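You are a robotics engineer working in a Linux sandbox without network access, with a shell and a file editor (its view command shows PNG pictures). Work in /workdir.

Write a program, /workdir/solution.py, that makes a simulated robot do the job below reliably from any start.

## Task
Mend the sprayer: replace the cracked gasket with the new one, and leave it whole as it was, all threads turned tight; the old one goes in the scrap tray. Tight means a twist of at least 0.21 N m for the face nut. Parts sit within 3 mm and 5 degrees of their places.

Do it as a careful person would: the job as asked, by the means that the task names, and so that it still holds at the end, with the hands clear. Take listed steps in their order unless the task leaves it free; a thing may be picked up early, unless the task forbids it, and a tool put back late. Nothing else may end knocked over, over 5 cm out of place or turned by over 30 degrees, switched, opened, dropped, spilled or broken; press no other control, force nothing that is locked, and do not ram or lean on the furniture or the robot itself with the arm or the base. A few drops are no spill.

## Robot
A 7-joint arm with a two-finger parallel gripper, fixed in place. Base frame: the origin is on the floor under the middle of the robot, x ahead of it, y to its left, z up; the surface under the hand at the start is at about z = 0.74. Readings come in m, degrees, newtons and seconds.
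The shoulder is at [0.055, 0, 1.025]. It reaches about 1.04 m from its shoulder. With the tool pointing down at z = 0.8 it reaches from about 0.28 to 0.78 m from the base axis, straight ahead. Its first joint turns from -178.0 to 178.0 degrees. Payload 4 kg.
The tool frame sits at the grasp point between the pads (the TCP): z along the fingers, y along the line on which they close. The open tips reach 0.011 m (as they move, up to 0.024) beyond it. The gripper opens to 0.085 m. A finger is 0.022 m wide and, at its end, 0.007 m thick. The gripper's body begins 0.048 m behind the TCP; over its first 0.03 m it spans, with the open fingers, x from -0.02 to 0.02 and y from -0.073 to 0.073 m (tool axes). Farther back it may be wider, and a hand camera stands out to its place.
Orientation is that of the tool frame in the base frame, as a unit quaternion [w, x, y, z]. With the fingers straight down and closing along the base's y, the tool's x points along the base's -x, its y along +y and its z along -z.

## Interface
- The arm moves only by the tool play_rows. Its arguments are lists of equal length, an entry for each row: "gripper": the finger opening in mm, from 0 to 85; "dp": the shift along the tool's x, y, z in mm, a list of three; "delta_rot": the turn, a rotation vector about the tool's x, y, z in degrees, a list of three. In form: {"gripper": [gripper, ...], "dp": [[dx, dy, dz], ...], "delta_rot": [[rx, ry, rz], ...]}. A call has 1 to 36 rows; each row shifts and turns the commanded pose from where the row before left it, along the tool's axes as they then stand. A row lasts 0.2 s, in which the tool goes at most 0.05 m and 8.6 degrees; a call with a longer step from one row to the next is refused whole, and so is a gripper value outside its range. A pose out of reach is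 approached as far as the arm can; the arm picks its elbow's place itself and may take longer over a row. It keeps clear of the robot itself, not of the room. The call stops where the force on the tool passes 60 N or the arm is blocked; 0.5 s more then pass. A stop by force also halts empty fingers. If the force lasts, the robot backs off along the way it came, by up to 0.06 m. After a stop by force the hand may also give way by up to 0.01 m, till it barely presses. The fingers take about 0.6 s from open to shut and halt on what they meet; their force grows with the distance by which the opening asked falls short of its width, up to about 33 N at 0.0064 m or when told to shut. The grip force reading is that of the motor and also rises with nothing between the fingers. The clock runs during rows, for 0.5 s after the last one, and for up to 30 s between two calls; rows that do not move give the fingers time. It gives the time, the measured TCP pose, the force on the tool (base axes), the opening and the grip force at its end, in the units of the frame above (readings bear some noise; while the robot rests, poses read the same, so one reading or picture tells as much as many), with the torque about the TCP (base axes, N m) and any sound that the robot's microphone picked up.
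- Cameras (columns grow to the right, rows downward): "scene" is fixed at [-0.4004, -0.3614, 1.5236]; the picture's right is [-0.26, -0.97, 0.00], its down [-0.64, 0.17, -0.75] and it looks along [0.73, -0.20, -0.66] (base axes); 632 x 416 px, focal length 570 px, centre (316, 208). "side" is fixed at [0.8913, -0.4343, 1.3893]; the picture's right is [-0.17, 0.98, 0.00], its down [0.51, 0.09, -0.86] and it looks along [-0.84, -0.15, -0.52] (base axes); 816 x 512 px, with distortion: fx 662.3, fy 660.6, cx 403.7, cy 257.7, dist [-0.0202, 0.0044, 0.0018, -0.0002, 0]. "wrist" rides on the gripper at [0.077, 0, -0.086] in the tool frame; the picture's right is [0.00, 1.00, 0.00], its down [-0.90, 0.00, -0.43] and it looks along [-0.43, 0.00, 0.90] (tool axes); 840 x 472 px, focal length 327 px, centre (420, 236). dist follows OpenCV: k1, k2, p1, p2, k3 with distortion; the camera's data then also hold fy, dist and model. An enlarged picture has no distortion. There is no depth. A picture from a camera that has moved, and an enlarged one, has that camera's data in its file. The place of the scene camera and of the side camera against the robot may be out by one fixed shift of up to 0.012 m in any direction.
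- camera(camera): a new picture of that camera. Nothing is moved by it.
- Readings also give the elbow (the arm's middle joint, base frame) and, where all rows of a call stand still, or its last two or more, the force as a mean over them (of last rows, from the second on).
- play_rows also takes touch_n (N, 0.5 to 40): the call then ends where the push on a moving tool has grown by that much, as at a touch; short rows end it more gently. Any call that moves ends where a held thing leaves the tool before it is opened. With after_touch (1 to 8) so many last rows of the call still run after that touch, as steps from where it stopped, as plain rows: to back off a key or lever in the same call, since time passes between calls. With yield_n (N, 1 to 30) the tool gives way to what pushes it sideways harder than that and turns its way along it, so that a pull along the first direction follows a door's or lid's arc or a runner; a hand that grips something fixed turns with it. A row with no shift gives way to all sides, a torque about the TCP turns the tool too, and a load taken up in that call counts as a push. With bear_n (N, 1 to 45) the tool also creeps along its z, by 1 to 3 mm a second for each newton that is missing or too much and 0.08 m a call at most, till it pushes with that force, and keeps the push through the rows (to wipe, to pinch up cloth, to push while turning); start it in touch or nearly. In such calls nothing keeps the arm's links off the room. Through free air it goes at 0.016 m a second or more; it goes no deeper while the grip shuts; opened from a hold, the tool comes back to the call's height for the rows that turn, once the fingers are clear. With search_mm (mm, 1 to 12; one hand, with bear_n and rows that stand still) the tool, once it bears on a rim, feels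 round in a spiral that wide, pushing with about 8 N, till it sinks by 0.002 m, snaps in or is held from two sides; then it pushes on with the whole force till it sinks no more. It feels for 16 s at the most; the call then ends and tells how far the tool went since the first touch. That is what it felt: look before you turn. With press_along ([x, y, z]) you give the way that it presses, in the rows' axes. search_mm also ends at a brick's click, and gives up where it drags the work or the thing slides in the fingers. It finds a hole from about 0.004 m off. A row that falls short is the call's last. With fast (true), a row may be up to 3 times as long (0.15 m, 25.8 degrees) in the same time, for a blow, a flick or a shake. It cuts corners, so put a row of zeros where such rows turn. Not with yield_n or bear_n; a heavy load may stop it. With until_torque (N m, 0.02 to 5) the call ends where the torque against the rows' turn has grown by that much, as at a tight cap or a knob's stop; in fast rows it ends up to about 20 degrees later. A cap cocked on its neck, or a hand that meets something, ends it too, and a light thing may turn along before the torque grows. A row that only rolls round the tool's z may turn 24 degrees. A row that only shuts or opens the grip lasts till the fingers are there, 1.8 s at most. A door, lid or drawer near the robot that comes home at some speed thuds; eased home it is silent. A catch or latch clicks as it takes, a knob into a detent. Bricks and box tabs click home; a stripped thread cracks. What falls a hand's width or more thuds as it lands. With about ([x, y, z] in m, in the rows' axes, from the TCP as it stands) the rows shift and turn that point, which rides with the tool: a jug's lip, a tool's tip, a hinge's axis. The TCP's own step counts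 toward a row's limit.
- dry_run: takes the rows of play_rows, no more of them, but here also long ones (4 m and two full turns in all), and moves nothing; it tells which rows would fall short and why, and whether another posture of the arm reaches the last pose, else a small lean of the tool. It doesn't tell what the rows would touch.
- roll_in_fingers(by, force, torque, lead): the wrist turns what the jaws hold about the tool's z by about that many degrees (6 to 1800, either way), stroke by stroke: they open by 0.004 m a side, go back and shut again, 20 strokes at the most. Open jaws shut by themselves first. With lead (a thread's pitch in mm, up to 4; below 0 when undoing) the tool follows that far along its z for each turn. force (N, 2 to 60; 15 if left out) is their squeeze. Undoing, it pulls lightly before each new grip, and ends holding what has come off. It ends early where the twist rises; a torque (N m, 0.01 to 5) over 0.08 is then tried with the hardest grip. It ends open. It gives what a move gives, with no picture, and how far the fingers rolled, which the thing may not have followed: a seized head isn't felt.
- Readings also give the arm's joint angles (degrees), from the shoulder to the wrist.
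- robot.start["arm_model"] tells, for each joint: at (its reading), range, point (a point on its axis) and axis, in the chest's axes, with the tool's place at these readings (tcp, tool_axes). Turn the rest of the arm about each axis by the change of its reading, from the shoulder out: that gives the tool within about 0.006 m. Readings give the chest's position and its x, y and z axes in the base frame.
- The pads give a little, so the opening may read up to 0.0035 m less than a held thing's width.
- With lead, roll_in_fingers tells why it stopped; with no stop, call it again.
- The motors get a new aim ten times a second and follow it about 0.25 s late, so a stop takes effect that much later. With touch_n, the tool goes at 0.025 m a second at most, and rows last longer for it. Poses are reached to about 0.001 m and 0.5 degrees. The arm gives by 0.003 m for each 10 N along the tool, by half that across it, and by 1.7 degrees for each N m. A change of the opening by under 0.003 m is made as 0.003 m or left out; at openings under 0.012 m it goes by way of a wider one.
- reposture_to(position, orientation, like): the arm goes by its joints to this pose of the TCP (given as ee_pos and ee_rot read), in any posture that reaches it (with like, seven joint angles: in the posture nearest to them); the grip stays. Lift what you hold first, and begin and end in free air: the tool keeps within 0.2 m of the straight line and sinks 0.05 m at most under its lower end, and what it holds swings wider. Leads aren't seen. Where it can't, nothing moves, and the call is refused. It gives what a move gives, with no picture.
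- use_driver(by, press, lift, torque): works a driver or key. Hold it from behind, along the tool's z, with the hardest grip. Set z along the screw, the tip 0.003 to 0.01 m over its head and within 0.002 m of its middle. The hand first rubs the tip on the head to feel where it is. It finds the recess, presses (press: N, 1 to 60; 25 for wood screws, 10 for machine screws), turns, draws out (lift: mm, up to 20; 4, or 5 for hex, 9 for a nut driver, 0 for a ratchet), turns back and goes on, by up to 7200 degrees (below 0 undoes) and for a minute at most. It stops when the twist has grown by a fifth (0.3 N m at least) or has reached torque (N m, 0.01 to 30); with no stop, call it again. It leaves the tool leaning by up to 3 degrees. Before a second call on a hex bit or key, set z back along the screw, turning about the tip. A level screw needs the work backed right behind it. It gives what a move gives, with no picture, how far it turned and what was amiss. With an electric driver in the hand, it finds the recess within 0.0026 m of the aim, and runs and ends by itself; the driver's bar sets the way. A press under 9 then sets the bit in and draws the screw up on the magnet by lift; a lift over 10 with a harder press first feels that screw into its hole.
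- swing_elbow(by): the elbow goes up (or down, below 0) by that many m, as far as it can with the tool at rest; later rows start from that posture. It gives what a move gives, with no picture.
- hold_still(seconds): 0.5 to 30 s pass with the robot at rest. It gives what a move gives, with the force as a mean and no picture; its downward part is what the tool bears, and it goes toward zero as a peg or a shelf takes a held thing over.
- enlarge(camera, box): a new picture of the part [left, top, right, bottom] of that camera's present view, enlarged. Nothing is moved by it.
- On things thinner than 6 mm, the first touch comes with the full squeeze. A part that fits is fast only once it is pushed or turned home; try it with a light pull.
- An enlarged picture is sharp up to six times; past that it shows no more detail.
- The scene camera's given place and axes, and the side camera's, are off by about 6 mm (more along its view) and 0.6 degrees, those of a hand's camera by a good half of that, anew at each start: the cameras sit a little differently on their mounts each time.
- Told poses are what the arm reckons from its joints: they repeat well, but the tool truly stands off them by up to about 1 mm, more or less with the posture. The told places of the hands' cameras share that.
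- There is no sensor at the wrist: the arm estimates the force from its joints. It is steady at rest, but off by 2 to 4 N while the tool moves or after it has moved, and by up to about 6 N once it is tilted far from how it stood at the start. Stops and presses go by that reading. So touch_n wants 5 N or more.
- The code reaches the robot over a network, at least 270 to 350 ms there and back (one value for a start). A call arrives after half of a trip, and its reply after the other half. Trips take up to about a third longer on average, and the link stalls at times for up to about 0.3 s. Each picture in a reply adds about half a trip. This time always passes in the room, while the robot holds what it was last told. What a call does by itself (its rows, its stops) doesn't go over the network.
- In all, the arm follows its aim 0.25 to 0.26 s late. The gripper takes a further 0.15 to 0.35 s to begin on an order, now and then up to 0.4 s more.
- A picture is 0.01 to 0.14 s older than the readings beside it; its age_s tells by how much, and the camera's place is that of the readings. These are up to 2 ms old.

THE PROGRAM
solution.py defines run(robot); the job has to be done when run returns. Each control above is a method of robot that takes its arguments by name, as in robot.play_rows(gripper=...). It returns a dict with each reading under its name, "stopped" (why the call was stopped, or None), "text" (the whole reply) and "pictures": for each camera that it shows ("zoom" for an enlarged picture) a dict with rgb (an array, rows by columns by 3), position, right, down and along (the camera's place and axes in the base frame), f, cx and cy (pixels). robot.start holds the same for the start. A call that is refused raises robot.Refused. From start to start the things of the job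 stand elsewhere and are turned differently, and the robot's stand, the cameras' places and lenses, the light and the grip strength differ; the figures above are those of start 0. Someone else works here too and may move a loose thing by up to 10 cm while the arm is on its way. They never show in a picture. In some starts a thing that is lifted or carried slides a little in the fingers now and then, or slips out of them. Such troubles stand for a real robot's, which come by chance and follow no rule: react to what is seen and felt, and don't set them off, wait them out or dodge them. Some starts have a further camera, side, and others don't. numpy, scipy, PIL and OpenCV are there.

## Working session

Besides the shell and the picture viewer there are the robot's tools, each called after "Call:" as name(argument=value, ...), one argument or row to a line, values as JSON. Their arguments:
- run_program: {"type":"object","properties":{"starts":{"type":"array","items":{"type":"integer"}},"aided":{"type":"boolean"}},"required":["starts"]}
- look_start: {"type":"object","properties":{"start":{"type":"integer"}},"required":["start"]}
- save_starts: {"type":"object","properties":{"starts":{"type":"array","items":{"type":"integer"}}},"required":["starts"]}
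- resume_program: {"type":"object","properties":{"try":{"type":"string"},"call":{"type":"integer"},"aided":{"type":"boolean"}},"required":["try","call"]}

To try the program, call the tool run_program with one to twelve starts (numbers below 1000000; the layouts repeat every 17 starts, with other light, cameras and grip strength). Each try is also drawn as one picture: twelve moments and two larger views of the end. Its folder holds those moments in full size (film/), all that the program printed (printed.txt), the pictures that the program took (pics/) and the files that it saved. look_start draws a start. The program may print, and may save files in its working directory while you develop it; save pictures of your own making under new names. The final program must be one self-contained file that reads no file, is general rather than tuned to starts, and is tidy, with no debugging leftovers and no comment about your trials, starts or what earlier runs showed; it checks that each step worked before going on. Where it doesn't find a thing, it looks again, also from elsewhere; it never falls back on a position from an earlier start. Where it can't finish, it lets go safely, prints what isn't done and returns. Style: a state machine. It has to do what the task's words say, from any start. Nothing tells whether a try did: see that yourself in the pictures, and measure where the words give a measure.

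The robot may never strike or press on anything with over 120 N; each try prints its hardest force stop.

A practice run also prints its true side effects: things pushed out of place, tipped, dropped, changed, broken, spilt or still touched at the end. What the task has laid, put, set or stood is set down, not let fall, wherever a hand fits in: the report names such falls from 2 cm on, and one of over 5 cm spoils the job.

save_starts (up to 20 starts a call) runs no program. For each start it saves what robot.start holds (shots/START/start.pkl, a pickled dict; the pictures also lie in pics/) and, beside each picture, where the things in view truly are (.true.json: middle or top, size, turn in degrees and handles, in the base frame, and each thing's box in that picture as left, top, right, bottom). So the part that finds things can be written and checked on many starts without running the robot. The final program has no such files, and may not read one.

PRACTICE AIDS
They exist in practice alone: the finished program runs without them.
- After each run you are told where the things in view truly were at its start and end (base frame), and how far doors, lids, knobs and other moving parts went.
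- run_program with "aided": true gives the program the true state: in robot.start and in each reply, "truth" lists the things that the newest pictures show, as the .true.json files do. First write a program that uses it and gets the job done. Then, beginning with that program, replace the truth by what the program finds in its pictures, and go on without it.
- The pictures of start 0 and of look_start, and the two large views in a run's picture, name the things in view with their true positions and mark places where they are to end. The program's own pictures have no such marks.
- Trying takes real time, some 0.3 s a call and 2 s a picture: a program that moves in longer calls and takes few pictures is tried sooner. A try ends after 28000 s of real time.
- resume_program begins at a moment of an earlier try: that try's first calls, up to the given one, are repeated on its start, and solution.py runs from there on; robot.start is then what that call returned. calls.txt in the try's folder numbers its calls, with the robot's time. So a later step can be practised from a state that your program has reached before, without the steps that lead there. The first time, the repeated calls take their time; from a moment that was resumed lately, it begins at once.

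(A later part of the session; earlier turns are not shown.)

```bash
cd /workdir/dev; cat p5_job.py; cat harness.py drop.py
```

```text
# ---------------------------------------------------------------------------------------------
# The job
# ---------------------------------------------------------------------------------------------


class State(Enum):
    SURVEY = auto()
    CALIBRATE = auto()
    NEXT = auto()
    FIND = auto()
    UNSCREW = auto()
    PICK = auto()
    CARRY = auto()
    PARK = auto()
    SCRAP = auto()
    FIT = auto()
    SCREW = auto()
    TIGHTEN = auto()
    INSPECT = auto()
    RECOVER = auto()
    END = auto()


MAX_VISITS = 12     # of one state for one part
SLANT = 45          # the most that the hand leans


def grip_position(part, pose, axes):
    """Where the TCP goes so that the shut fingertips end just short of the part's far side.

    Slanting fingers take it with the corner that reaches farthest.
    """
    near = -pose.axis * np.sign(pose.axis @ axes[:, 2])
    half_tip = 0.011 * axes[:, 0] * np.sign(axes[:, 0] @ near)
    spare = 0.0015 + 0.5 * (part.thick - part.side)
    rise = min(half_tip @ near, part.thick - spare - 0.005)
    aside = half_tip * (1 - (rise + 1e-9) / (half_tip @ near + 1e-9))
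    tips = pose.centre + near * (spare + rise - part.thick / 2) + aside
    return tips - axes[:, 2] * finger_reach(2 * part.radius)


def resting(axis):
    """The axis that a part so turned is given on the bench: upright, or else on edge."""
    return UP if axis[2] > 0 else unit(axis * [1, 1, 0])


class Job:
    """The state machine: each state is a method that returns the next state."""

    def __init__(self, robot):
        self.robot = robot
        self.hand = Hand(robot)
        self.eye = Eye(robot, self.hand)
        self.bench = Bench()
        self.stack = list(WORN)     # what sits on the stem, from below
        self.poses = {}             # where each part was seen last
        self.part = None            # the part in work
        self.calibrated = self.scrapped = self.tight = self.inspected = False
        self.fallen = set()         # parts that may have tumbled
        self.blocked = []           # poses on the way to which the hand met something
        self.visits = Counter()

    def run(self):
        state = State.SURVEY
        while state is not State.END and self.visits[state, self.part] < MAX_VISITS:
            self.visits[state, self.part] += 1
            try:
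                state = getattr(self, state.name.lower())()
            except (Mishap, self.robot.Refused) as trouble:
                print(f"{state.name}: {trouble}")
                state = State.RECOVER
        self.withdraw()
        self.report()

    # ----- moving about

    @property
    def safe_z(self):
        """A height of the TCP at which the fingers and their load pass over the stem."""
        return self.bench.tip + 0.042

    def go(self, position, axes=None):
        axes = pointing_down(heading(position)) if axes is None else axes
        aslant = max(axes[2, 2], self.hand.axes[2, 2]) > -0.9
        self.hand.travel(position, axes, self.safe_z + 0.04 * aslant)

    def go_over(self, point):
        self.go(at_height(point, self.safe_z))

    def rise(self):
        self.hand.move(at_height(self.hand.position, max(self.safe_z, self.hand.position[2])))

    def look_out(self, direction):
        """Take up a high, outward-looking stand in this direction."""
        position = at_height(SHOULDER + 0.5 * level(direction), self.bench.z + 0.36)
        axes = leaning_out(position, pointing_down(direction), 30)
        while abs(wrap(direction - heading(self.hand.position))) > 70:
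            self.look_out(heading(self.hand.position) + np.copysign(60, wrap(direction - heading(self.hand.position))))
        self.go(position, axes)

    def look_round(self):
        """Take an overview, and bring the map of the bench and the tray's place up to date."""
        view = self.eye.overview()
        self.bench.update(view)
        self.bench.tray = find_tray(view, self.bench.z) or self.bench.tray
        return view

    def overviews(self, point):
        """Overviews from over a point, then from ever farther stands round the sprayer."""
        self.go_over(point)
        yield self.look_round()
        direction = heading(self.bench.stem)
        for distance, turn in ((0.64, 0), (0.6, 22), (0.6, -22), (0.45, 0)):
            self.go(at_height(SHOULDER + distance * level(direction + turn), self.bench.z + 0.3))
            yield self.look_round()
        for turn in (0, -20, 30):
            self.look_out(direction + turn)
            yield self.look_round()

    def clearest(self, part, centre, options):
        """Of these (cost, position, axes) for a hand at the part, the one with the most room."""
        heights = self.bench.heights(part, centre)
        opening = 2 * part.radius + FINGER_ROOM
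        outline = hand_points(opening, finger_reach(2 * part.radius))

        def cost(option):
            bias, position, axes = option
            points = position + outline @ axes.T
            clash = np.maximum(heights[cell_of(points)] - points[:, 2], 0).sum()
            failed = sum(apart(position, there) < 0.02 and abs(axes[:, 1] @ across) > 0.93
                         for there, across in self.blocked)
            return bias + 400 * clash + 30 * failed + 1000 * (not reachable(position, axes))

        return min(options, key=cost)[1:]

    def plan_grip(self, part, pose):
        """The hand's pose for the grip. Taken aslant, a part can be given a quarter turn."""
        near = -pose.axis if pose.upside_down else pose.axis

        def option(turn, lean):
            axes = swung(UP, near) @ pointing_down(heading(pose.centre) + turn) @ turned((0, 1, 0), lean)
            too_flat = max(angle_between(axes[:, 2], -UP) - SLANT, 0)
            return abs(turn) / 60 + abs(lean) / 5 + too_flat, grip_position(part, pose, axes), axes

        if self.bench.on_stem(part, pose.centre):
            return option(0, 0)[1:]
        leans = (SLANT,) if pose.upside_down else steps(SLANT, 5)
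        return self.clearest(part, pose.centre, [option(*each) for each in product(steps(150, 10), leans)])

    def placing(self, centre, turn=0.0):
        """The hand's pose that brings its load to rest, as far as the arm reaches, with its middle here."""
        grip, axes = self.hand.grip, pointing_down(heading(centre) + turn)
        axes = swung(axes @ grip.axis, resting(axes @ grip.axis)) @ axes
        axes = within_reach(centre - axes @ grip.centre, axes)
        return centre - axes @ grip.centre, axes

    def settle(self, position, axes):
        """Take out what the hand stands beside this pose, by the camera's steadier reading."""
        self.eye.close_up(self.hand.position)
        if apart(self.hand.position, position) > 0.0003:
            self.hand.move(at_height(position, self.hand.position[2]), axes)

    def descend_on(self, part, position, axes):
        """Bring the open fingers down round the part."""
        self.hand.opening = 2 * part.radius + FINGER_ROOM
        self.go(position + 0.03 * UP, axes)
        if self.hand.move(position, axes, step=0.004, touch=8) and self.hand.position[2] > position[2] + 0.002:
            self.blocked.append((position, axes[:, 1]))
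            raise Mishap(f"the fingers met something on their way to the {part.name}")
        self.settle(position, axes)

    def take_hold(self, part, pose):
        """Look at the part once more from close by, and grip it."""
        position, axes = self.plan_grip(part, pose)
        self.hand.opening = 2 * part.radius + FINGER_ROOM
        if not self.bench.on_stem(part, pose.centre):
            self.go(position + 0.05 * UP, axes)
            seen = self.eye.check(part, pose)
            if not seen:
                raise Mishap(f"the {part.name} is no longer there")
            if part in self.fallen and self.eye.shows_underside(part, seen):
                self.poses[part] = turned_over(part, seen)
                return self.take_hold(part, self.poses[part])
            position, pose = position + seen.centre - pose.centre, seen
        self.descend_on(part, position, axes)
        self.hand.grasp(part)
        self.hand.grip = Pose((pose.centre - position) @ axes, pose.axis @ axes)

    def lift(self):
        """Draw the load straight up, lightly; tells whether it came free."""
        part, (centre, _) = self.hand.load, self.hand.held_pose()
        threaded = self.bench.on_stem(part, centre)
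        height = max(self.bench.tip + part.thick / 2 + 0.004 - centre[2], 0.008) if threaded else 0.025
        if self.hand.move(self.hand.position + height * UP, step=0.005, touch=12):
            return False
        if part in self.stack:
            self.stack.remove(part)
        return True

    def set_down(self, floor):
        """Lay the load on this point, let go and see that it lies there."""
        part, hand = self.hand.load, self.hand
        centre = floor + UP * (part.radius if hand.grip.axis[2] > 0 else part.thick / 2)
        position, axes = self.clearest(part, centre, [
            (abs(turn) / 60, *self.placing(centre, turn)) for turn in steps(90, 15)])
        self.go(position + 0.035 * UP, axes)
        self.eye.check_grip()
        hand.sink(hand.held_pose().centre[2] - centre[2] + 0.004)
        if hand.held_pose().centre[2] > centre[2] + 0.012:
            self.blocked.append((position, axes[:, 1]))
            raise Mishap(f"something is in the way of the {part.name}")
        held = hand.held_pose()
        self.poses[part] = Pose(at_height(held.centre, centre[2]), unit(held.axis * [1, 1, 0]) if held.on_edge else UP)
        self.bench.occupy(part, held.centre)
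        hand.release(part)
        hand.move(hand.position + 0.05 * UP)
        pose = self.eye.check(part, self.poses[part], 0.008)
        if not pose:
            raise Mishap(f"the {part.name} does not lie where it was put")
        self.poses[part] = pose

    # ----- judging

    @property
    def building(self):
        """Whether the part in work is the next to go on the stem."""
        return self.scrapped and self.part in MENDED[len(self.stack):][:1]

    def seated(self, part, pose):
        off = pose.centre - self.bench.seat(part) if pose else np.ones(3)
        return np.hypot(*off[:2]) < 0.002 and abs(off[2]) < (0.001 if part is NUT else 0.0018) and pose.tilt < 3

    def see_on_stem(self, part):
        """From over the sprayer: the part's pose if it is anywhere on the stem, else None."""
        self.hand.opening = max(self.hand.opening, 0.06)
        self.go_over(self.bench.stem)
        seat = self.bench.seat(part)
        view = self.eye.close_up(seat + 0.006 * UP, 0.046)
        play, heights = part.circles[0] - 0.003, np.arange(-0.002, self.bench.tip + 0.012 - seat[2], 0.0015)
        pose = (fit_part(view, part, around(view, seat, 0.002, 0.004))
                or fit_part(view, part, seat + lattice(steps(play, 0.002), steps(play, 0.002), heights),
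                            LEANS[:19], 10, 0.002))
        return pose if pose and self.bench.on_stem(part, pose.centre) else None

    # ----- states

    def survey(self):
        """Find the sprayer with the wrist camera, looking first where the fixed cameras show blue."""
        top = self.bench.head + FACE.seat + FACE.thick
        hints = [heading(centre) for name, picture in self.robot.start["pictures"].items() if name != "wrist"
                 for centre in sightings(View(picture, wood_tint(picture["rgb"])), FACE, top, 1)]
        for direction in hints + [heading(self.hand.position) + turn for turn in (0, 35, -35, 70)]:
            self.look_out(direction)
            self.eye.wood = None
            view = self.look_round()
            for centre in sightings(view, FACE, top, 4):
                close = self.eye.close_up(centre, 0.05)
                pose = close and fit_part(close, FACE, around(close, centre, 0.01, 0.02), tilt_play=1)
                if pose and pose.tilt < 5 and abs(pose.centre[2] - centre[2]) < 0.025:
                    self.bench.stem = close.on_plane(close.project(pose.centre), centre[2])
                    for gasket in sightings(view, NEW, self.bench.z + TRAY_RIM, 1):
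                        self.poses[NEW] = Pose(gasket, UP)
                    return State.CALIBRATE
        return State.END

    def calibrate(self):
        """See the nut from six stands and feel its top: that fixes the camera's mount and the stem."""
        hand, bench, stands, seen = self.hand, self.bench, [], []
        self.eye.mount = np.zeros(6)
        for turn, height in ((-80, 0.04), (0, 0.04), (80, 0.04), (80, 0.0), (-80, 0.0), (0, 0.0)):
            self.go(at_height(bench.stem, self.safe_z + height), pointing_down(heading(bench.stem) + turn))
            view = self.eye.close_up(bench.seat(NUT))
            pose = fit_part(view, NUT, around(view, bench.seat(NUT), 0.014, 0.02), tilt_play=0.2)
            if pose:
                stands.append((view.origin, view.axes))
                seen.append(view.local(pose.centre))
        if len(seen) < 5:
            raise Mishap("the nut was not seen from all sides")
        _, bench.stem, _ = solve_mount(stands, seen, bench.seat(NUT)[2])
        hand.fingers(0.0)
        hand.move(bench.seat(NUT) + (NUT.thick / 2 + finger_reach(0.0) + 0.012) * UP)
        if not hand.sink(0.03):
            raise Mishap("the top of the nut was not felt")
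        self.eye.close_up(bench.seat(NUT))
        bench.z = hand.position[2] - finger_reach(0.0) - NUT.thick - NUT.seat - HEAD_HEIGHT
        self.rise()
        self.eye.mount, bench.stem, misfit = solve_mount(stands, seen, bench.seat(NUT)[2])
        if misfit > 2.5:
            raise Mishap("the views of the nut do not agree")
        self.poses.update({part: Pose(bench.seat(part), UP) for part in WORN})
        self.calibrated = True
        hand.fingers(WIDE_OPEN)
        self.go(at_height(bench.stem - 0.06 * level(heading(bench.stem)), bench.z + 0.3))
        self.look_round()
        return State.NEXT

    def next(self):
        """Choose the part to work on from how far the job is."""
        if OLD in self.stack:
            self.part = self.stack[-1]
        elif not self.scrapped:
            self.part = OLD
        elif len(self.stack) < len(MENDED):
            self.part = MENDED[len(self.stack)]
        else:
            return State.INSPECT if self.tight else State.TIGHTEN
        return State.FIND

    def locate(self, part):
        """Look for a part where it was last, then on the stem, then all over the bench."""
        last = self.poses.get(part)
        self.hand.opening = WIDE_OPEN
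        if last and not self.bench.on_stem(part, last.centre):
            self.go_over(last.centre)
            self.look_round()
            pose = self.eye.check(part, last, 0.01)
        else:
            pose = self.see_on_stem(part)
        if pose:
            return pose
        for view in self.overviews(last.centre if last else self.bench.stem):
            for z in (self.bench.z + part.thick + 0.008, self.bench.seat(part)[2] + part.thick / 2):
                for centre in sightings(view, part, z, 3):
                    if z < self.bench.head or apart(centre, self.bench.stem) < 0.04:
                        pose = self.eye.search(part, centre, self.bench.z)
                        if pose:
                            return pose
        return self.see_on_stem(part)

    def find(self):
        part = self.part
        pose = self.locate(part)
        if not pose:
            print(f"FIND: the {part.name} is nowhere to be seen")
            return State.END
        self.poses[part] = pose
        if not self.bench.on_stem(part, pose.centre):
            return State.PICK
        if self.building and self.seated(part, pose):
            self.stack.append(part)
            return State.NEXT
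        if part is not NUT:
            return State.PICK
        return State.SCREW if self.building and pose.tilt < 3 else State.UNSCREW

    def unscrew(self):
        """Undo the nut by the length of its thread, until a light pull takes it off the stem."""
        hand, pose = self.hand, self.poses[NUT]
        self.take_hold(NUT, Pose(at_height(self.bench.stem, pose.centre[2]), UP))
        start, thread = hand.position, self.bench.seat(NUT)[2] + THREAD_LENGTH - pose.centre[2]
        if thread < PITCH:
            if self.lift():
                return State.CARRY
            hand.move(start)
        stopped = ""
        while not stopped and hand.position[2] - start[2] < max(thread, PITCH):
            stopped = hand.roll(-1080, force=30, torque=1.0)
        if "still held" in stopped:
            hand.load = NUT
            if self.lift():
                return State.CARRY
        hand.release(NUT)
        return State.FIND

    def pick(self):
        self.take_hold(self.part, self.poses[self.part])
        if not self.lift():
            self.hand.release(self.part)
            raise Mishap(f"the {self.part.name} is caught")
        return State.CARRY

    def carry(self):
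        """See that the part is in the hand, and choose where it goes."""
        if not self.eye.check_grip() or not self.well_held():
            return State.PARK
        return State.SCRAP if self.part is OLD else State.FIT if self.building else State.PARK

    def park(self):
        """Lay the part on bare wood near the sprayer."""
        gasket = self.poses[NEW].centre if NEW in self.poses and NEW not in self.stack else None
        aslant = angle_between(self.hand.grip.axis, -UP) > 25
        cost = self.bench.free_places(gasket, aslant)
        for there, _ in self.blocked:
            cost[apart(CELLS, there) < 0.05] = np.inf
        if np.isinf(cost.min()):
            self.look_out(heading(self.bench.stem))
            self.look_round()
            return State.PARK
        place = at_height(CELLS.reshape(-1, 2)[cost.argmin()], self.bench.z)
        self.go_over(place)
        self.look_round()
        if np.isinf(self.bench.free_places(gasket, aslant)[cell_of(place)]):
            return State.PARK
        self.set_down(place)
        return State.NEXT

    def scrap(self):
        """Lay the cracked gasket in the middle of the tray."""
        bench = self.bench
        last, bench.tray = bench.tray, None
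        for _ in self.overviews(last.centre - 0.02 * level(heading(last.centre)) if last else bench.stem):
            if bench.tray:
                break
        if not bench.tray:
            print("SCRAP: the tray is nowhere to be seen")
            return State.END
        if apart(bench.tray.centre, self.hand.position) > 0.05:
            return State.SCRAP
        self.set_down(bench.tray.centre)
        self.look_round()
        self.scrapped = bench.tray.margin(self.poses[OLD].centre) > OLD.radius
        return State.NEXT

    def fit(self):
        """Thread the part on the stem and lower it as far as it goes."""
        part, hand, bench = self.part, self.hand, self.bench
        over = at_height(bench.stem, bench.tip + part.thick / 2 + 0.006)
        for height in (0.012, 0.0, 0.0, 0.0):
            self.go(*self.placing(over + height * UP))
            if not self.eye.check_grip() or not self.well_held():
                return State.PARK
            if height == 0 and apart(hand.held_pose().centre, over) < 0.0004:
                break
        home = bench.seat(part) + THREAD_LENGTH * UP * (part is NUT)
        if not hand.move(*self.placing(home + 0.009 * UP), step=0.002, touch=6):
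            self.settle(*self.placing(home))
            hand.move(*self.placing(home - 0.003 * UP), step=0.002, touch=6)
        if hand.held_pose().centre[2] > home[2] + 0.003:
            hand.pause(8, bear_n=8, search_mm=3, press_along=(-UP @ hand.axes).tolist())
        if hand.held_pose().centre[2] - part.thick / 2 > bench.tip - 0.002:
            raise Mishap(f"the {part.name} did not go on the stem")
        self.poses[part] = hand.held_pose()
        if part is NUT:
            return State.SCREW
        hand.release(part)
        return State.FIND

    def well_held(self):
        """Whether the load sits so that it can go on the stem; the nut must turn about the tool's axis."""
        (x, _, z), lean = self.hand.grip.centre, angle_between(self.hand.grip.axis, -UP)
        depth = finger_reach(self.hand.gap) - z
        if self.part is NUT:
            return abs(x) < 0.0008 and lean < 2.5 and 0.001 < depth < 0.007
        return abs(x) < 0.009 and lean < 15 and depth < self.part.thick / 2 + 0.002

    def screw(self):
        """Run the nut down its thread."""
        hand = self.hand
        if not hand.load:
            self.take_hold(NUT, Pose(at_height(self.bench.stem, self.poses[NUT].centre[2]), UP))
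            hand.sink(0.003)
        start = hand.position[2]
        while start - hand.position[2] < THREAD_LENGTH + 0.0015 and not hand.roll(1080, force=25, torque=0.35):
            pass
        hand.release(NUT)
        before, self.poses[NUT] = self.poses[NUT], self.see_on_stem(NUT) or self.poses[NUT]
        stuck = before.centre[2] - self.poses[NUT].centre[2] < PITCH / 2
        return State.UNSCREW if stuck and not self.seated(NUT, self.poses[NUT]) else State.FIND

    def tighten(self):
        """Turn the nut on until it stays behind and its corners wedge the fingers apart.

        The highest twist that it bears meanwhile is set against the reading of the open hand.
        """
        hand = self.hand
        self.take_hold(NUT, Pose(self.bench.seat(NUT), UP))
        twists, gaps = np.array([(hand.turn(3), hand.gap) for _ in range(30)]).T
        hand.release(NUT)
        idle = np.mean([hand.turn(3) for _ in range(6)])
        twist = np.convolve(twists, np.ones(4) / 4, "valid").max() - idle
        wedged = (gaps - np.minimum.accumulate(gaps)).max() > 0.001
        print(f"TIGHTEN: the nut bears {twist:.2f} N m")
        self.tight = wedged and twist > TIGHT + 0.12
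        return State.NEXT

    def inspect(self):
        """A last look at the sprayer and into the tray."""
        if not all(self.seated(part, self.see_on_stem(part)) for part in (NUT, FACE)):
            return State.END
        pose = self.locate(OLD)
        self.scrapped = bool(pose) and self.bench.tray.margin(pose.centre) > OLD.radius
        self.inspected = self.scrapped
        return State.END if self.scrapped else State.NEXT

    def recover(self):
        """Get the hand clear, then take the work up again from what is seen."""
        self.fallen.add(self.part)
        if self.hand.load and not self.lift():
            self.hand.release(self.hand.load)
        if not self.hand.load:
            self.hand.fingers(max(self.hand.gap, 2 * self.part.radius + FINGER_ROOM) if self.part else WIDE_OPEN)
        self.rise()
        if not self.calibrated:
            return State.SURVEY
        if self.hand.load:
            return State.CARRY
        return State.NEXT if len(self.stack) == len(MENDED) and self.scrapped else State.FIND

    # ----- the end

    def withdraw(self):
        """Lay down what is still held and take the open hand up and away."""
        for _ in range(3):
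            try:
                if self.hand.load:
                    self.park()
                if not self.hand.load:
                    self.hand.fingers(max(self.hand.gap, 0.07))
                    self.hand.move(at_height(self.hand.position, max(self.hand.position[2], self.safe_z + 0.08)))
                    return
            except (Mishap, self.robot.Refused) as trouble:
                print(f"END: {trouble}")

    def report(self):
        undone = [] if self.scrapped else ["the cracked gasket is not in the scrap tray"]
        undone += [f"the {part.name} is not fitted" for part in MENDED if OLD in self.stack or part not in self.stack]
        undone += [] if self.tight else ["the nut is not tightened"]
        undone += [] if self.inspected or undone else ["the last look did not show every part in its place"]
        print("Not done: " + "; ".join(undone) + "." if undone else "Done: the sprayer is mended.")


def run(robot):
    Job(robot).run()

# ======================= development harness (not part of the solution) =======================
import time as _time, traceback as _tb, builtins as _b, pickle as _pk
_log = open('log.txt', 'w'); _S = dict(clock=0, truth={}, n=0, job=None)
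def _w(*a): _log.write('%7.1f ' % _S['clock'] + ' '.join(str(x) for x in a) + '\n'); _log.flush()
def print(*a): _w('PRINT', *a); _b.print(*[str(x)[:150] for x in a])
def _mm(v): return np.round(np.array(v) * 1000, 1).tolist()
class _Proxy:
    def __init__(s, r): s._r = r; s.start = r.start; s.Refused = r.Refused
    def __getattr__(s, name):
        f = getattr(s._r, name)
        def call(**kw):
            res = f(**kw); _S['n'] += 1
            _S['clock'] = res.get('clock', _S['clock'])
            for t in res.get('truth') or []: _S['truth'][t['name']] = t
            if 'ee_pos' in res:
                opt = {k: v for k, v in kw.items() if k not in ('gripper', 'dp', 'delta_rot')}
                extra = ' / '.join(l for l in res['text'].split('\n') if not l.startswith(('clock','ee_','ft_','moment','finger_','joint','elbow','chest','mean')))
                extra = extra.replace("the force on the tool changed by as much as was asked; the commanded pose now lies on the row's line, as far along as the tool got", 'TOUCH')
                _w('   #%d' % _S['n'], name[:4], len(kw.get('dp', [])), opt or '', _mm(res['ee_pos']), 'j7', res['joint angles'][6], 'F', res['ft_force'], 'Mz', res['moment'][2], 'gap', _mm(res['finger_gap']), res['finger_force'], extra[:260])
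            else:
                _w('   #%d' % _S['n'], name, kw.get('box', ''))
                for pic in res['pictures'].values():
                    j = _S['job']; d = dict(pic, rgb=cv2.imencode('.jpg', pic['rgb'], [1, 95])[1], gap=j.hand.gap, wood=j.eye.wood, mount=j.eye.mount, truth=res.get('truth'), z=j.bench.z, stem=j.bench.stem)
                    _pk.dump(d, open('v%03d.pkl' % _S['n'], 'wb'))
            return res
        return call
_refine, _fit, _fits = refine_pose, fit_part, []
def refine_pose(*a):
    r = _refine(*a); _fits.append(r); return r
def fit_part(view, part, *a, **k):
    _fits.clear(); t0 = _time.process_time(); r = _fit(view, part, *a, **k); b = max(_fits, key=lambda f: f.edges)
    t = _S['truth'].get(part.name); j = _S['job']
    _w('      fit', part.name, 'ok' if r else 'NONE', 'e%.2f c%.2f t%.1f' % (b.edges, b.colour, b.pose.tilt), _mm(b.pose.centre),
       ('err %s tt %s' % (_mm(b.pose.centre - t['centre']), t.get('tilt'))) if t else '',
       ('tool %s' % _mm((b.pose.centre - j.hand.position) @ j.hand.axes)) if j.hand.load else '',
       ('seat %s' % _mm(b.pose.centre - j.bench.seat(part))) if j.bench.stem is not None and apart(b.pose.centre, j.bench.stem) < 0.03 else '', '%.1fs' % (_time.process_time() - t0))
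    return r
_solve = solve_mount
def solve_mount(*a):
    r = _solve(*a); _w('      mount', _mm(r[0][:3]), np.degrees(r[0][3:]).round(2), _mm(r[1]), 'rms %.2f' % r[2]); return r
_move, _view = Hand.move, Eye.view
def _mv(s, position, *a, **k):
    _S['aim'] = None; r = _move(s, position, *a, **k); _S['aim'] = None if k.get('touch') else position; return r
def _vw(s, pic):
    p = s.hand.position; r = _view(s, pic)
    if _S.get('aim') is not None: _w('      reached', _mm(s.hand.position - _S['aim']), 'reading', _mm(p - s.hand.position)); _S['aim'] = None
    return r
Hand.move, Eye.view = _mv, _vw
def _wrap(name):
    f = getattr(Job, name)
    def g(s):
        _w('STATE', name, s.part.name if s.part else ''); return f(s)
    setattr(Job, name, g)
for _s in State:
    if _s is not State.END: _wrap(_s.name.lower())
def run(robot):
    j = _S['job'] = Job(_Proxy(robot))
    try: j.run()
    except Exception: _w(_tb.format_exc()); _b.print(_tb.format_exc()[-600:])

# ---- dev: let parts fall on purpose, to practise the recovery
import random as _rnd
MAX_VISITS = 40
_D = dict(n=0, per={})
_carry = Job.carry
def _c(s):
    nxt = _carry(s); h = s.hand; part = h.load
    _rnd.seed(repr((round(s.bench.stem[0], 6), _D['n'], _S['n'])))
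    key = part.name, s.scrapped
    if s.well_held() and _D['per'].get(key, 0) < 1 and _rnd.random() < 0.75:
        _D['n'] += 1; _D['per'][key] = _D['per'].get(key, 0) + 1
        kind = _rnd.random(); d = level(_rnd.uniform(0, 360))
        if kind < 0.8: p = s.bench.stem + d * _rnd.uniform(0.005, 0.05); w = 'stem %.0f' % (1000 * apart(p, s.bench.stem))
        elif kind < 0.92: p = s.bench.tray.centre + d * _rnd.uniform(0.04, 0.08); w = 'tray'
        else: p = _S['truth']['gasket peg']['centre'] + d * _rnd.uniform(0.0, 0.04); w = 'peg'
        s.go_over(p); _w('PRINT DROP', w); h.opening = WIDE_OPEN; h.load = None; h.pause(6)
        raise Mishap('dropped')
    return nxt
Job.carry = _c
_ms = mark_share
def mark_share(v, part, pose):
    r = _ms(v, part, pose); _w('PRINT marks %.2f tt %s' % (r, _S['truth'].get(part.name, {}).get('tilt'))); return r
_b_print = _b.print
def print(*a):
    _w('PRINT', *a)
    if str(a[0]).startswith(('Done', 'Not')): _b_print(*a)
```

```bash
cd /workdir/runs; ls | tail -30 | tr '\n' ' '; echo; grep -h -A12 "STATE pick .*gasket" 022_start20/log.txt | cut -c1-190 | head -60
```

```text
019_start5 019_start6 019_start7 019_start8 020_start0 021_start0 022_start10 022_start11 022_start12 022_start13 022_start14 022_start15 022_start16 022_start17 022_start18 022_start19 022_start20 022_start9 023_start10 024_start10 025_start10 026_start10 027_start21 027_start22 027_start23 027_start24 027_start25 027_start26 027_start27 027_start28 
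  370.1 STATE pick cracked gasket
  372.3    #90 play 1  [349.7, -615.2, 891.7] j7 4.6 F [0.0, -1.1, 0.6] Mz 0.16 gap 68.4 0.0 
  374.8    #91 play 8 {'touch_n': 8} [349.8, -615.8, 861.6] j7 5.0 F [0.7, 0.3, 1.4] Mz 0.24 gap 68.4 0.0 
  374.8    #92 enlarge [296, 195, 553, 453]
  376.6    #93 play 1  [349.7, -615.8, 861.7] j7 5.0 F [0.8, 0.2, 1.4] Mz 0.22 gap 68.4 0.0 
  378.5    #94 play 3  [349.7, -615.8, 861.8] j7 5.0 F [0.7, 0.3, 1.5] Mz 0.23 gap 51.6 38.9 
  381.4    #95 play 10 {'touch_n': 12} [349.4, -615.5, 908.5] j7 4.3 F [1.7, -0.6, 0.2] Mz 0.08 gap 51.6 39.1 
  381.4 STATE carry cracked gasket
  381.4    #96 enlarge [312, 179, 536, 403]
  381.4       fit cracked gasket ok e0.93 c1.00 t0.2 [348.8, -615.6, 889.7] err [-0.2, -0.6, -0.3] tt 0 tool [-0.8, -0.1, 18.3] seat [-0.5, 0.1, 46.4] 0.1s
  381.4 STATE scrap cracked gasket
  383.4    #97 play 1  [349.4, -615.1, 924.7] j7 4.0 F [1.4, 0.1, 0.0] Mz 0.1 gap 51.6 38.4 
  385.9    #98 play 8  [164.9, -628.1, 925.0] j7 7.3 F [1.5, 0.7, -0.2] Mz 0.01 gap 51.6 39.1 
--
  405.1 STATE pick new gasket
  409.1    #112 play 3  [267.1, -502.0, 827.6] j7 8.9 F [1.6, 0.9, 2.2] Mz 0.18 gap 68.4 0.0 
  409.1    #113 enlarge [342, 151, 506, 315]
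  409.1       reached [0.3, 0.3, -0.0] reading [0.1, 0.3, -0.4]
  409.1       fit new gasket ok e0.99 c1.00 t0.3 [266.7, -503.6, 759.5] err [-0.3, -0.6, -0.5] tt 0   0.1s
  411.1    #114 play 1  [267.2, -502.7, 808.2] j7 8.7 F [0.3, 0.0, 2.6] Mz 0.02 gap 68.4 0.1 
  413.6    #115 play 8 {'touch_n': 8} [266.9, -502.3, 777.4] j7 9.5 F [-0.9, -0.4, 3.4] Mz 0.03 gap 68.4 0.1 
  413.6    #116 enlarge [296, 195, 553, 453]
  416.7    #117 play 3  [267.1, -502.4, 777.7] j7 9.5 F [-0.8, -0.4, 3.5] Mz 0.04 gap 50.7 38.9 
  419.1    #118 play 6 {'touch_n': 12} [266.9, -502.5, 803.6] j7 9.1 F [0.0, -0.7, -0.7] Mz -0.2 gap 50.7 38.1 
  419.1 STATE carry new gasket
  419.1    #119 enlarge [312, 179, 536, 403]
  419.1       fit new gasket ok e0.98 c1.00 t0.5 [266.6, -503.4, 784.9] err [-0.4, -0.4, -0.1] tt 0 tool [0.1, -0.1, 18.0]  0.1s
```

```bash
cd /workdir/runs; grep -l "did not close on the .*gasket" 027*/log.txt; grep -h -B8 -m1 "did not close on the .*gasket" 027*/log.txt | cut -c1-190 | head -50; cd ../dev; cat sm.py lg.sh
```

```text
027_start23/log.txt
027_start24/log.txt
027_start26/log.txt
027_start28/log.txt
  574.4    #241 enlarge [335, 163, 492, 320]
  574.4       reached [-0.8, 0.3, -0.5] reading [0.1, 0.2, -0.1]
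  574.4       fit cracked gasket ok e0.99 c1.00 t0.3 [162.1, -565.6, 743.4] err [0.1, -0.6, -0.6] tt 0   0.1s
  576.0    #242 play 1  [161.1, -565.7, 791.7] j7 7.1 F [-0.2, -2.1, -1.6] Mz -0.2 gap 68.4 0.1 
  578.4    #243 play 8 {'touch_n': 8} [162.3, -564.8, 760.3] j7 7.8 F [2.2, -0.2, -0.8] Mz -0.17 gap 67.9 0.1 
  578.4    #244 enlarge [295, 210, 535, 451]
  579.9    #245 play 1  [161.4, -565.3, 761.2] j7 8.1 F [1.7, 0.1, -1.5] Mz -0.16 gap 68.4 0.1 
  581.9    #246 play 3  [161.6, -565.8, 762.2] j7 8.0 F [1.5, 0.2, 0.5] Mz -0.21 gap 45.6 35.1 
  581.9 PRINT PICK: the fingers did not close on the cracked gasket
--
  433.4    #128 play 4  [404.0, -736.5, 812.6] j7 4.7 F [0.4, 0.8, -0.6] Mz -0.11 gap 68.3 0.1 
  433.4    #129 enlarge [343, 203, 501, 360]
  433.4       reached [0.6, 0.0, -0.8] reading [0.1, -0.3, 0.0]
  433.4       fit cracked gasket ok e1.00 c1.00 t0.1 [401.9, -737.3, 744.0] err [-1.1, 0.7, -0.0] tt 180   0.1s
  435.1    #130 play 1  [402.3, -737.5, 794.3] j7 5.1 F [-1.2, 0.6, -0.8] Mz -0.09 gap 68.3 0.0 
  437.5    #131 play 8 {'touch_n': 8} [401.8, -737.5, 764.5] j7 5.1 F [0.2, -0.1, 0.0] Mz -0.01 gap 68.3 0.1 
  437.5    #132 enlarge [290, 202, 551, 463]
  440.2    #133 play 3  [402.0, -737.7, 766.0] j7 5.1 F [0.3, -0.4, 2.2] Mz -0.06 gap 45.2 38.7 
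  440.2 PRINT PICK: the fingers did not close on the cracked gasket
--
  506.3    #190 enlarge [344, 174, 499, 330]
  506.3       reached [-0.1, -0.8, -0.8] reading [0.2, 0.0, 0.2]
  506.3       fit cracked gasket ok e1.00 c1.00 t0.1 [141.8, -723.5, 743.2] err [-1.2, -0.5, -0.8] tt 0   0.1s
  508.0    #191 play 1  [142.2, -720.7, 793.0] j7 -4.9 F [-0.7, 0.0, 0.5] Mz 0.16 gap 68.4 0.0 
  510.4    #192 play 8 {'touch_n': 8} [142.1, -721.4, 761.0] j7 -4.7 F [-0.4, -1.3, 0.8] Mz 0.11 gap 68.4 0.0 
  510.4    #193 enlarge [301, 210, 543, 452]
  511.8    #194 play 1  [142.1, -721.1, 761.4] j7 -4.7 F [-0.5, -1.4, 0.9] Mz 0.11 gap 68.4 0.1 
  513.8    #195 play 3  [142.4, -721.1, 762.5] j7 -4.7 F [-1.2, 0.0, 1.9] Mz 0.1 gap 45.2 31.1 
  513.8 PRINT PICK: the fingers did not close on the cracked gasket
--
  719.4    #183 enlarge [345, 155, 512, 322]
  719.4       reached [1.3, 0.6, 0.1] reading [-0.3, -0.3, 0.4]
  719.4       fit new gasket ok e1.00 c1.00 t0.1 [502.8, -534.2, 742.9] err [-67.2, -91.2, -164.1] tt 1   0.1s
  721.0    #184 play 1  [502.7, -533.4, 790.9] j7 -58.9 F [-0.3, -1.3, 1.0] Mz 0.05 gap 68.4 0.1 
  723.4    #185 play 8 {'touch_n': 8} [503.7, -533.0, 761.0] j7 -59.7 F [1.1, 0.5, 0.7] Mz 0.03 gap 68.4 0.1 
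  723.4    #186 enlarge [294, 200, 561, 467]
  724.9    #187 play 1  [503.8, -533.1, 761.5] j7 -59.7 F [1.1, 0.4, 0.7] Mz 0.03 gap 68.4 0.1 
  727.2    #188 play 3  [503.5, -533.6, 762.8] j7 -59.8 F [1.0, -0.8, 2.5] Mz 0.07 gap 45.1 41.2 
  727.2 PRINT PICK: the fingers did not close on the new gasket
import re,sys,glob
ab={'face nut':'N','spray face':'F','flow disc':'D','cracked gasket':'O','new gasket':'G','':''}
for d in sorted(glob.glob('/workdir/runs/%s_start*'%sys.argv[1]),key=lambda s:int(s.split('start')[1])):
    try: T=open(d+'/log.txt').read()
    except: continue
    out=[];last=None
    for l in T.split('\n'):
        m=re.match(r'\s*(\S+) STATE (\w+) ?(.*)',l)
        if m:
            if m[2]=='next': continue
            p=ab[m[3].strip()]
            if p!=last: out.append('|'+p+':'); last=p
            out.append(m[2][:4])
        elif 'PRINT' in l: out.append('<'+l.split('PRINT ')[1][:70]+'>')
        elif re.search(r'fit .* ok .* tt (\d+)',l) and out[-1].startswith(('find','~')): out.append('[tt%s]'%re.search(r' tt (\d+)',l)[1])
        elif 'search_mm' in l: out.append('(srch)')
        elif 'NONE' in l: out.append('~')
        elif 'Traceback' in l: out.append('TRACEBACK')
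    t=' '.join(out).replace('find [tt0] pick carr','fpc').replace('<CARRY: dropped> reco ','').replace('|: surv cali ','').replace(' reco ',' ').replace('[tt0] ','')
    t=re.sub(r'(~ ){3,}',lambda m:'~x%d '%(len(m[0])//2),t)
    for a,b in (('the arm fell short of its aim','short'),('the fingers did not close on the','noclose'),('the fingers met something on their way to the','met'),('the arm was stopped: stopped in row','STOP'),('slipped out of the fingers','SLIP'),('is no longer there','gone'),('TIGHTEN: the nut bears ',''),('Done: the sprayer is mended.','DONE'),(' cracked gasket',''),(' new gasket',''),(' spray face',''),(' flow disc',''),(' face nut',''),('fpc park','fpcp'),('fpc fit find','fpcf'),('find unsc ','U ')): t=t.replace(a,b)
    t=re.sub(r'((?:\S+ ){1,9}?)\1{2,}',lambda m:'%d*(%s) '%(len(m[0])//len(m[1]),m[1].strip()),t)
    print(d.split('_start')[-1],t if len(t)<900 else t[:700]+' ... '+t[-150:])
#!/bin/bash
# lg.sh run pattern before after [nth]
sed "s/np.float64//; s/ F \[[^]]*\]//; s/ Mz [^ ]*//" /workdir/runs/$1/log.txt | grep -v "reached \[" | awk -v p="$2" -v b=$3 -v a=$4 -v n=${5:-1} '{L[NR]=$0} $0~p{c++; if(c==n)h=NR} END{for(i=h-b;i<=h+a;i++) if(i in L) print substr(L[i],9,'${W:-175}')}' | sed 's/^ *//'
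```

```bash
cd /workdir/dev; python sm.py 027 | cut -c1-700; grep -n "PRINT" ../runs/027_start21/log.txt | head -30 | cut -c1-200
```

```text
21 |N: U carr <DROP stem 19> find ~x11 pick <marks 0.00 tt 0> carr park |F: fpc <DROP stem 49> find ~x5 [tt180] pick <marks 0.04 tt 180> carr 3*(park) |D: find <FIND: short> <RECOVER: 8*(short> find <FIND:) short> fpc <DROP tray> find ~ ~ [tt180] pick <marks 0.00 tt 180> carr park |O: 8*(find <FIND: short>) fpc <DROP stem 22> find ~x4 [tt90] pick ~ <PICK: the gone> find ~x9 [tt90] pick <PICK: short> find <FIND: short> 13*(find <FIND: STOP 2: the arm was blocked (hand>) find <FIND: STOP 2: the force on the tool pas> find <FIND: STOP 2: the force on the tool pas> find <FIND: STOP 2: the force on the tool pas> find <FIND: STOP 2: the arm was blocked (hand> find <FIND: STOP 2: the force on the t
22 |N: 3*(U) carr park |F: fpc <DROP stem 27> find ~ ~ [tt12] pick <marks 0.48 tt 12> <PICK: met> find [tt12] pick <marks 0.45 tt 12> <PICK: short> <RECOVER: short> find [tt12] pick <marks 0.46 tt 12> <PICK: short> <RECOVER: short> find [tt12] pick <marks 0.46 tt 12> <PICK: met> 3*(find [tt12] pick <PICK: short> <RECOVER: short>) find [tt12] pick <marks 0.42 tt 12> <PICK: met> find [tt12] pick <marks 0.44 tt 12> <PICK: short> <RECOVER: short> find [tt12] pick <marks 0.47 tt 12> <PICK: short> <RECOVER: short> find [tt12] pick <marks 0.47 tt 12> <PICK: met> find [tt12] pick <marks 0.56 tt 12> <PICK: short> <RECOVER: short> find [tt12] pick <PICK: short> <RECOVER: short> find [tt12] pick <PICK:
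23 |N: U U carr <DROP stem 25> find ~x11 pick <marks 0.00 tt 0> carr park |F: fpc <DROP stem 18> find ~ ~ [tt1] pick <marks 0.03 tt 1> carr park |D: find <FIND: short> find <FIND: short> fpc <DROP tray> find ~ ~ [tt180] pick <marks 0.00 tt 180> carr park |O: find <FIND: 12*(short> <RECOVER:) 7*(short> find <FIND:) short> fpc <DROP stem 21> find ~ ~ 19*(pick <PICK: noclose> find) pick <PICK: noclose> <Not done: the is not in the scrap tray; the >
24 |N: U carr park |F: fpcp |D: fpcp |O: fpc <DROP stem 19> find ~x44 4*([tt180] pick <PICK: noclose> find) ~ 6*([tt180] pick <PICK: noclose> find) ~ 7*([tt180] pick <PICK: noclose> find) ~x4 21*([tt180] pick <PICK: noclose> find) [tt180] pick <PICK: noclose> <Not done: the is not in the scrap tray; the >
25 |N: U carr <DROP stem 43> find ~x10 [tt90] pick <PICK: short> <RECOVER: STOP 3: the held thing left th> find ~x18 [tt90] pick <PICK: met> find ~x18 [tt90] pick <PICK: noclose> find ~x15 [tt90] pick <PICK: noclose> find ~x6 [tt90] pick <PICK: 34*(short> find <FIND:) short> <Not done: the is not in the scrap tray; the >
26 |N: U U carr <DROP stem 44> find ~ ~ pick <marks 0.00 tt 0> carr park |F: fpc <DROP stem 45> find ~x11 [tt170] pick <marks 0.14 tt 170> carr park |D: fpc <DROP stem 22> find ~ pick <marks 0.31 tt 0> carr park |O: fpc <DROP stem 13> find ~ ~ pick <PICK: noclose> fpc ~ park find pick <PICK: noclose> find pick <PICK: noclose> fpc ~ ~ park ~ ~ 34*(find pick <PICK: noclose>) <Not done: the is not in the scrap tray; the >
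27 |N: U carr park |F: fpc <DROP stem 46> find ~ ~ [tt3] pick <marks 0.03 tt 3> 19*(<PICK: short> <RECOVER: short> find [tt3] pick) <PICK: short> <RECOVER: short> <Not done: the is not in the scrap tray; the >
28 |N: 4*(U) carr <DROP stem 16> find ~x11 pick <marks 0.00 tt 0> carr park |F: fpcp |D: fpcp |O: fpc scra |G: fpc <DROP stem 9> find ~ [tt1] 8*(pick <PICK: noclose> find [tt180]) pick ~ <PICK: the gone> find ~ 29*([tt180] pick <PICK: noclose> find) [tt180] pick <PICK: noclose> <Not done: the is not fitted; the is not fitted; t>
64:  281.8 PRINT DROP stem 19
66:  284.8 PRINT CARRY: dropped
99:  302.7 PRINT marks 0.00 tt 0
142:  348.5 PRINT DROP stem 49
144:  351.0 PRINT CARRY: dropped
176:  376.0 PRINT marks 0.04 tt 180
221:  426.4 PRINT FIND: the arm fell short of its aim
225:  428.9 PRINT RECOVER: the arm fell short of its aim
231:  432.5 PRINT FIND: the arm fell short of its aim
237:  436.1 PRINT FIND: the arm fell short of its aim
243:  439.7 PRINT FIND: the arm fell short of its aim
249:  443.3 PRINT FIND: the arm fell short of its aim
255:  446.9 PRINT FIND: the arm fell short of its aim
261:  450.6 PRINT FIND: the arm fell short of its aim
267:  454.1 PRINT FIND: the arm fell short of its aim
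273:  457.7 PRINT FIND: the arm fell short of its aim
296:  480.5 PRINT DROP tray
298:  483.1 PRINT CARRY: dropped
320:  496.7 PRINT marks 0.00 tt 180
357:  542.2 PRINT FIND: the arm fell short of its aim
363:  545.8 PRINT FIND: the arm fell short of its aim
369:  549.5 PRINT FIND: the arm fell short of its aim
375:  553.1 PRINT FIND: the arm fell short of its aim
381:  556.7 PRINT FIND: the arm fell short of its aim
387:  560.3 PRINT FIND: the arm fell short of its aim
393:  563.9 PRINT FIND: the arm fell short of its aim
399:  567.5 PRINT FIND: the arm fell short of its aim
422:  588.7 PRINT DROP stem 22
424:  591.2 PRINT CARRY: dropped
448:  611.2 PRINT PICK: the cracked gasket is no longer there
```

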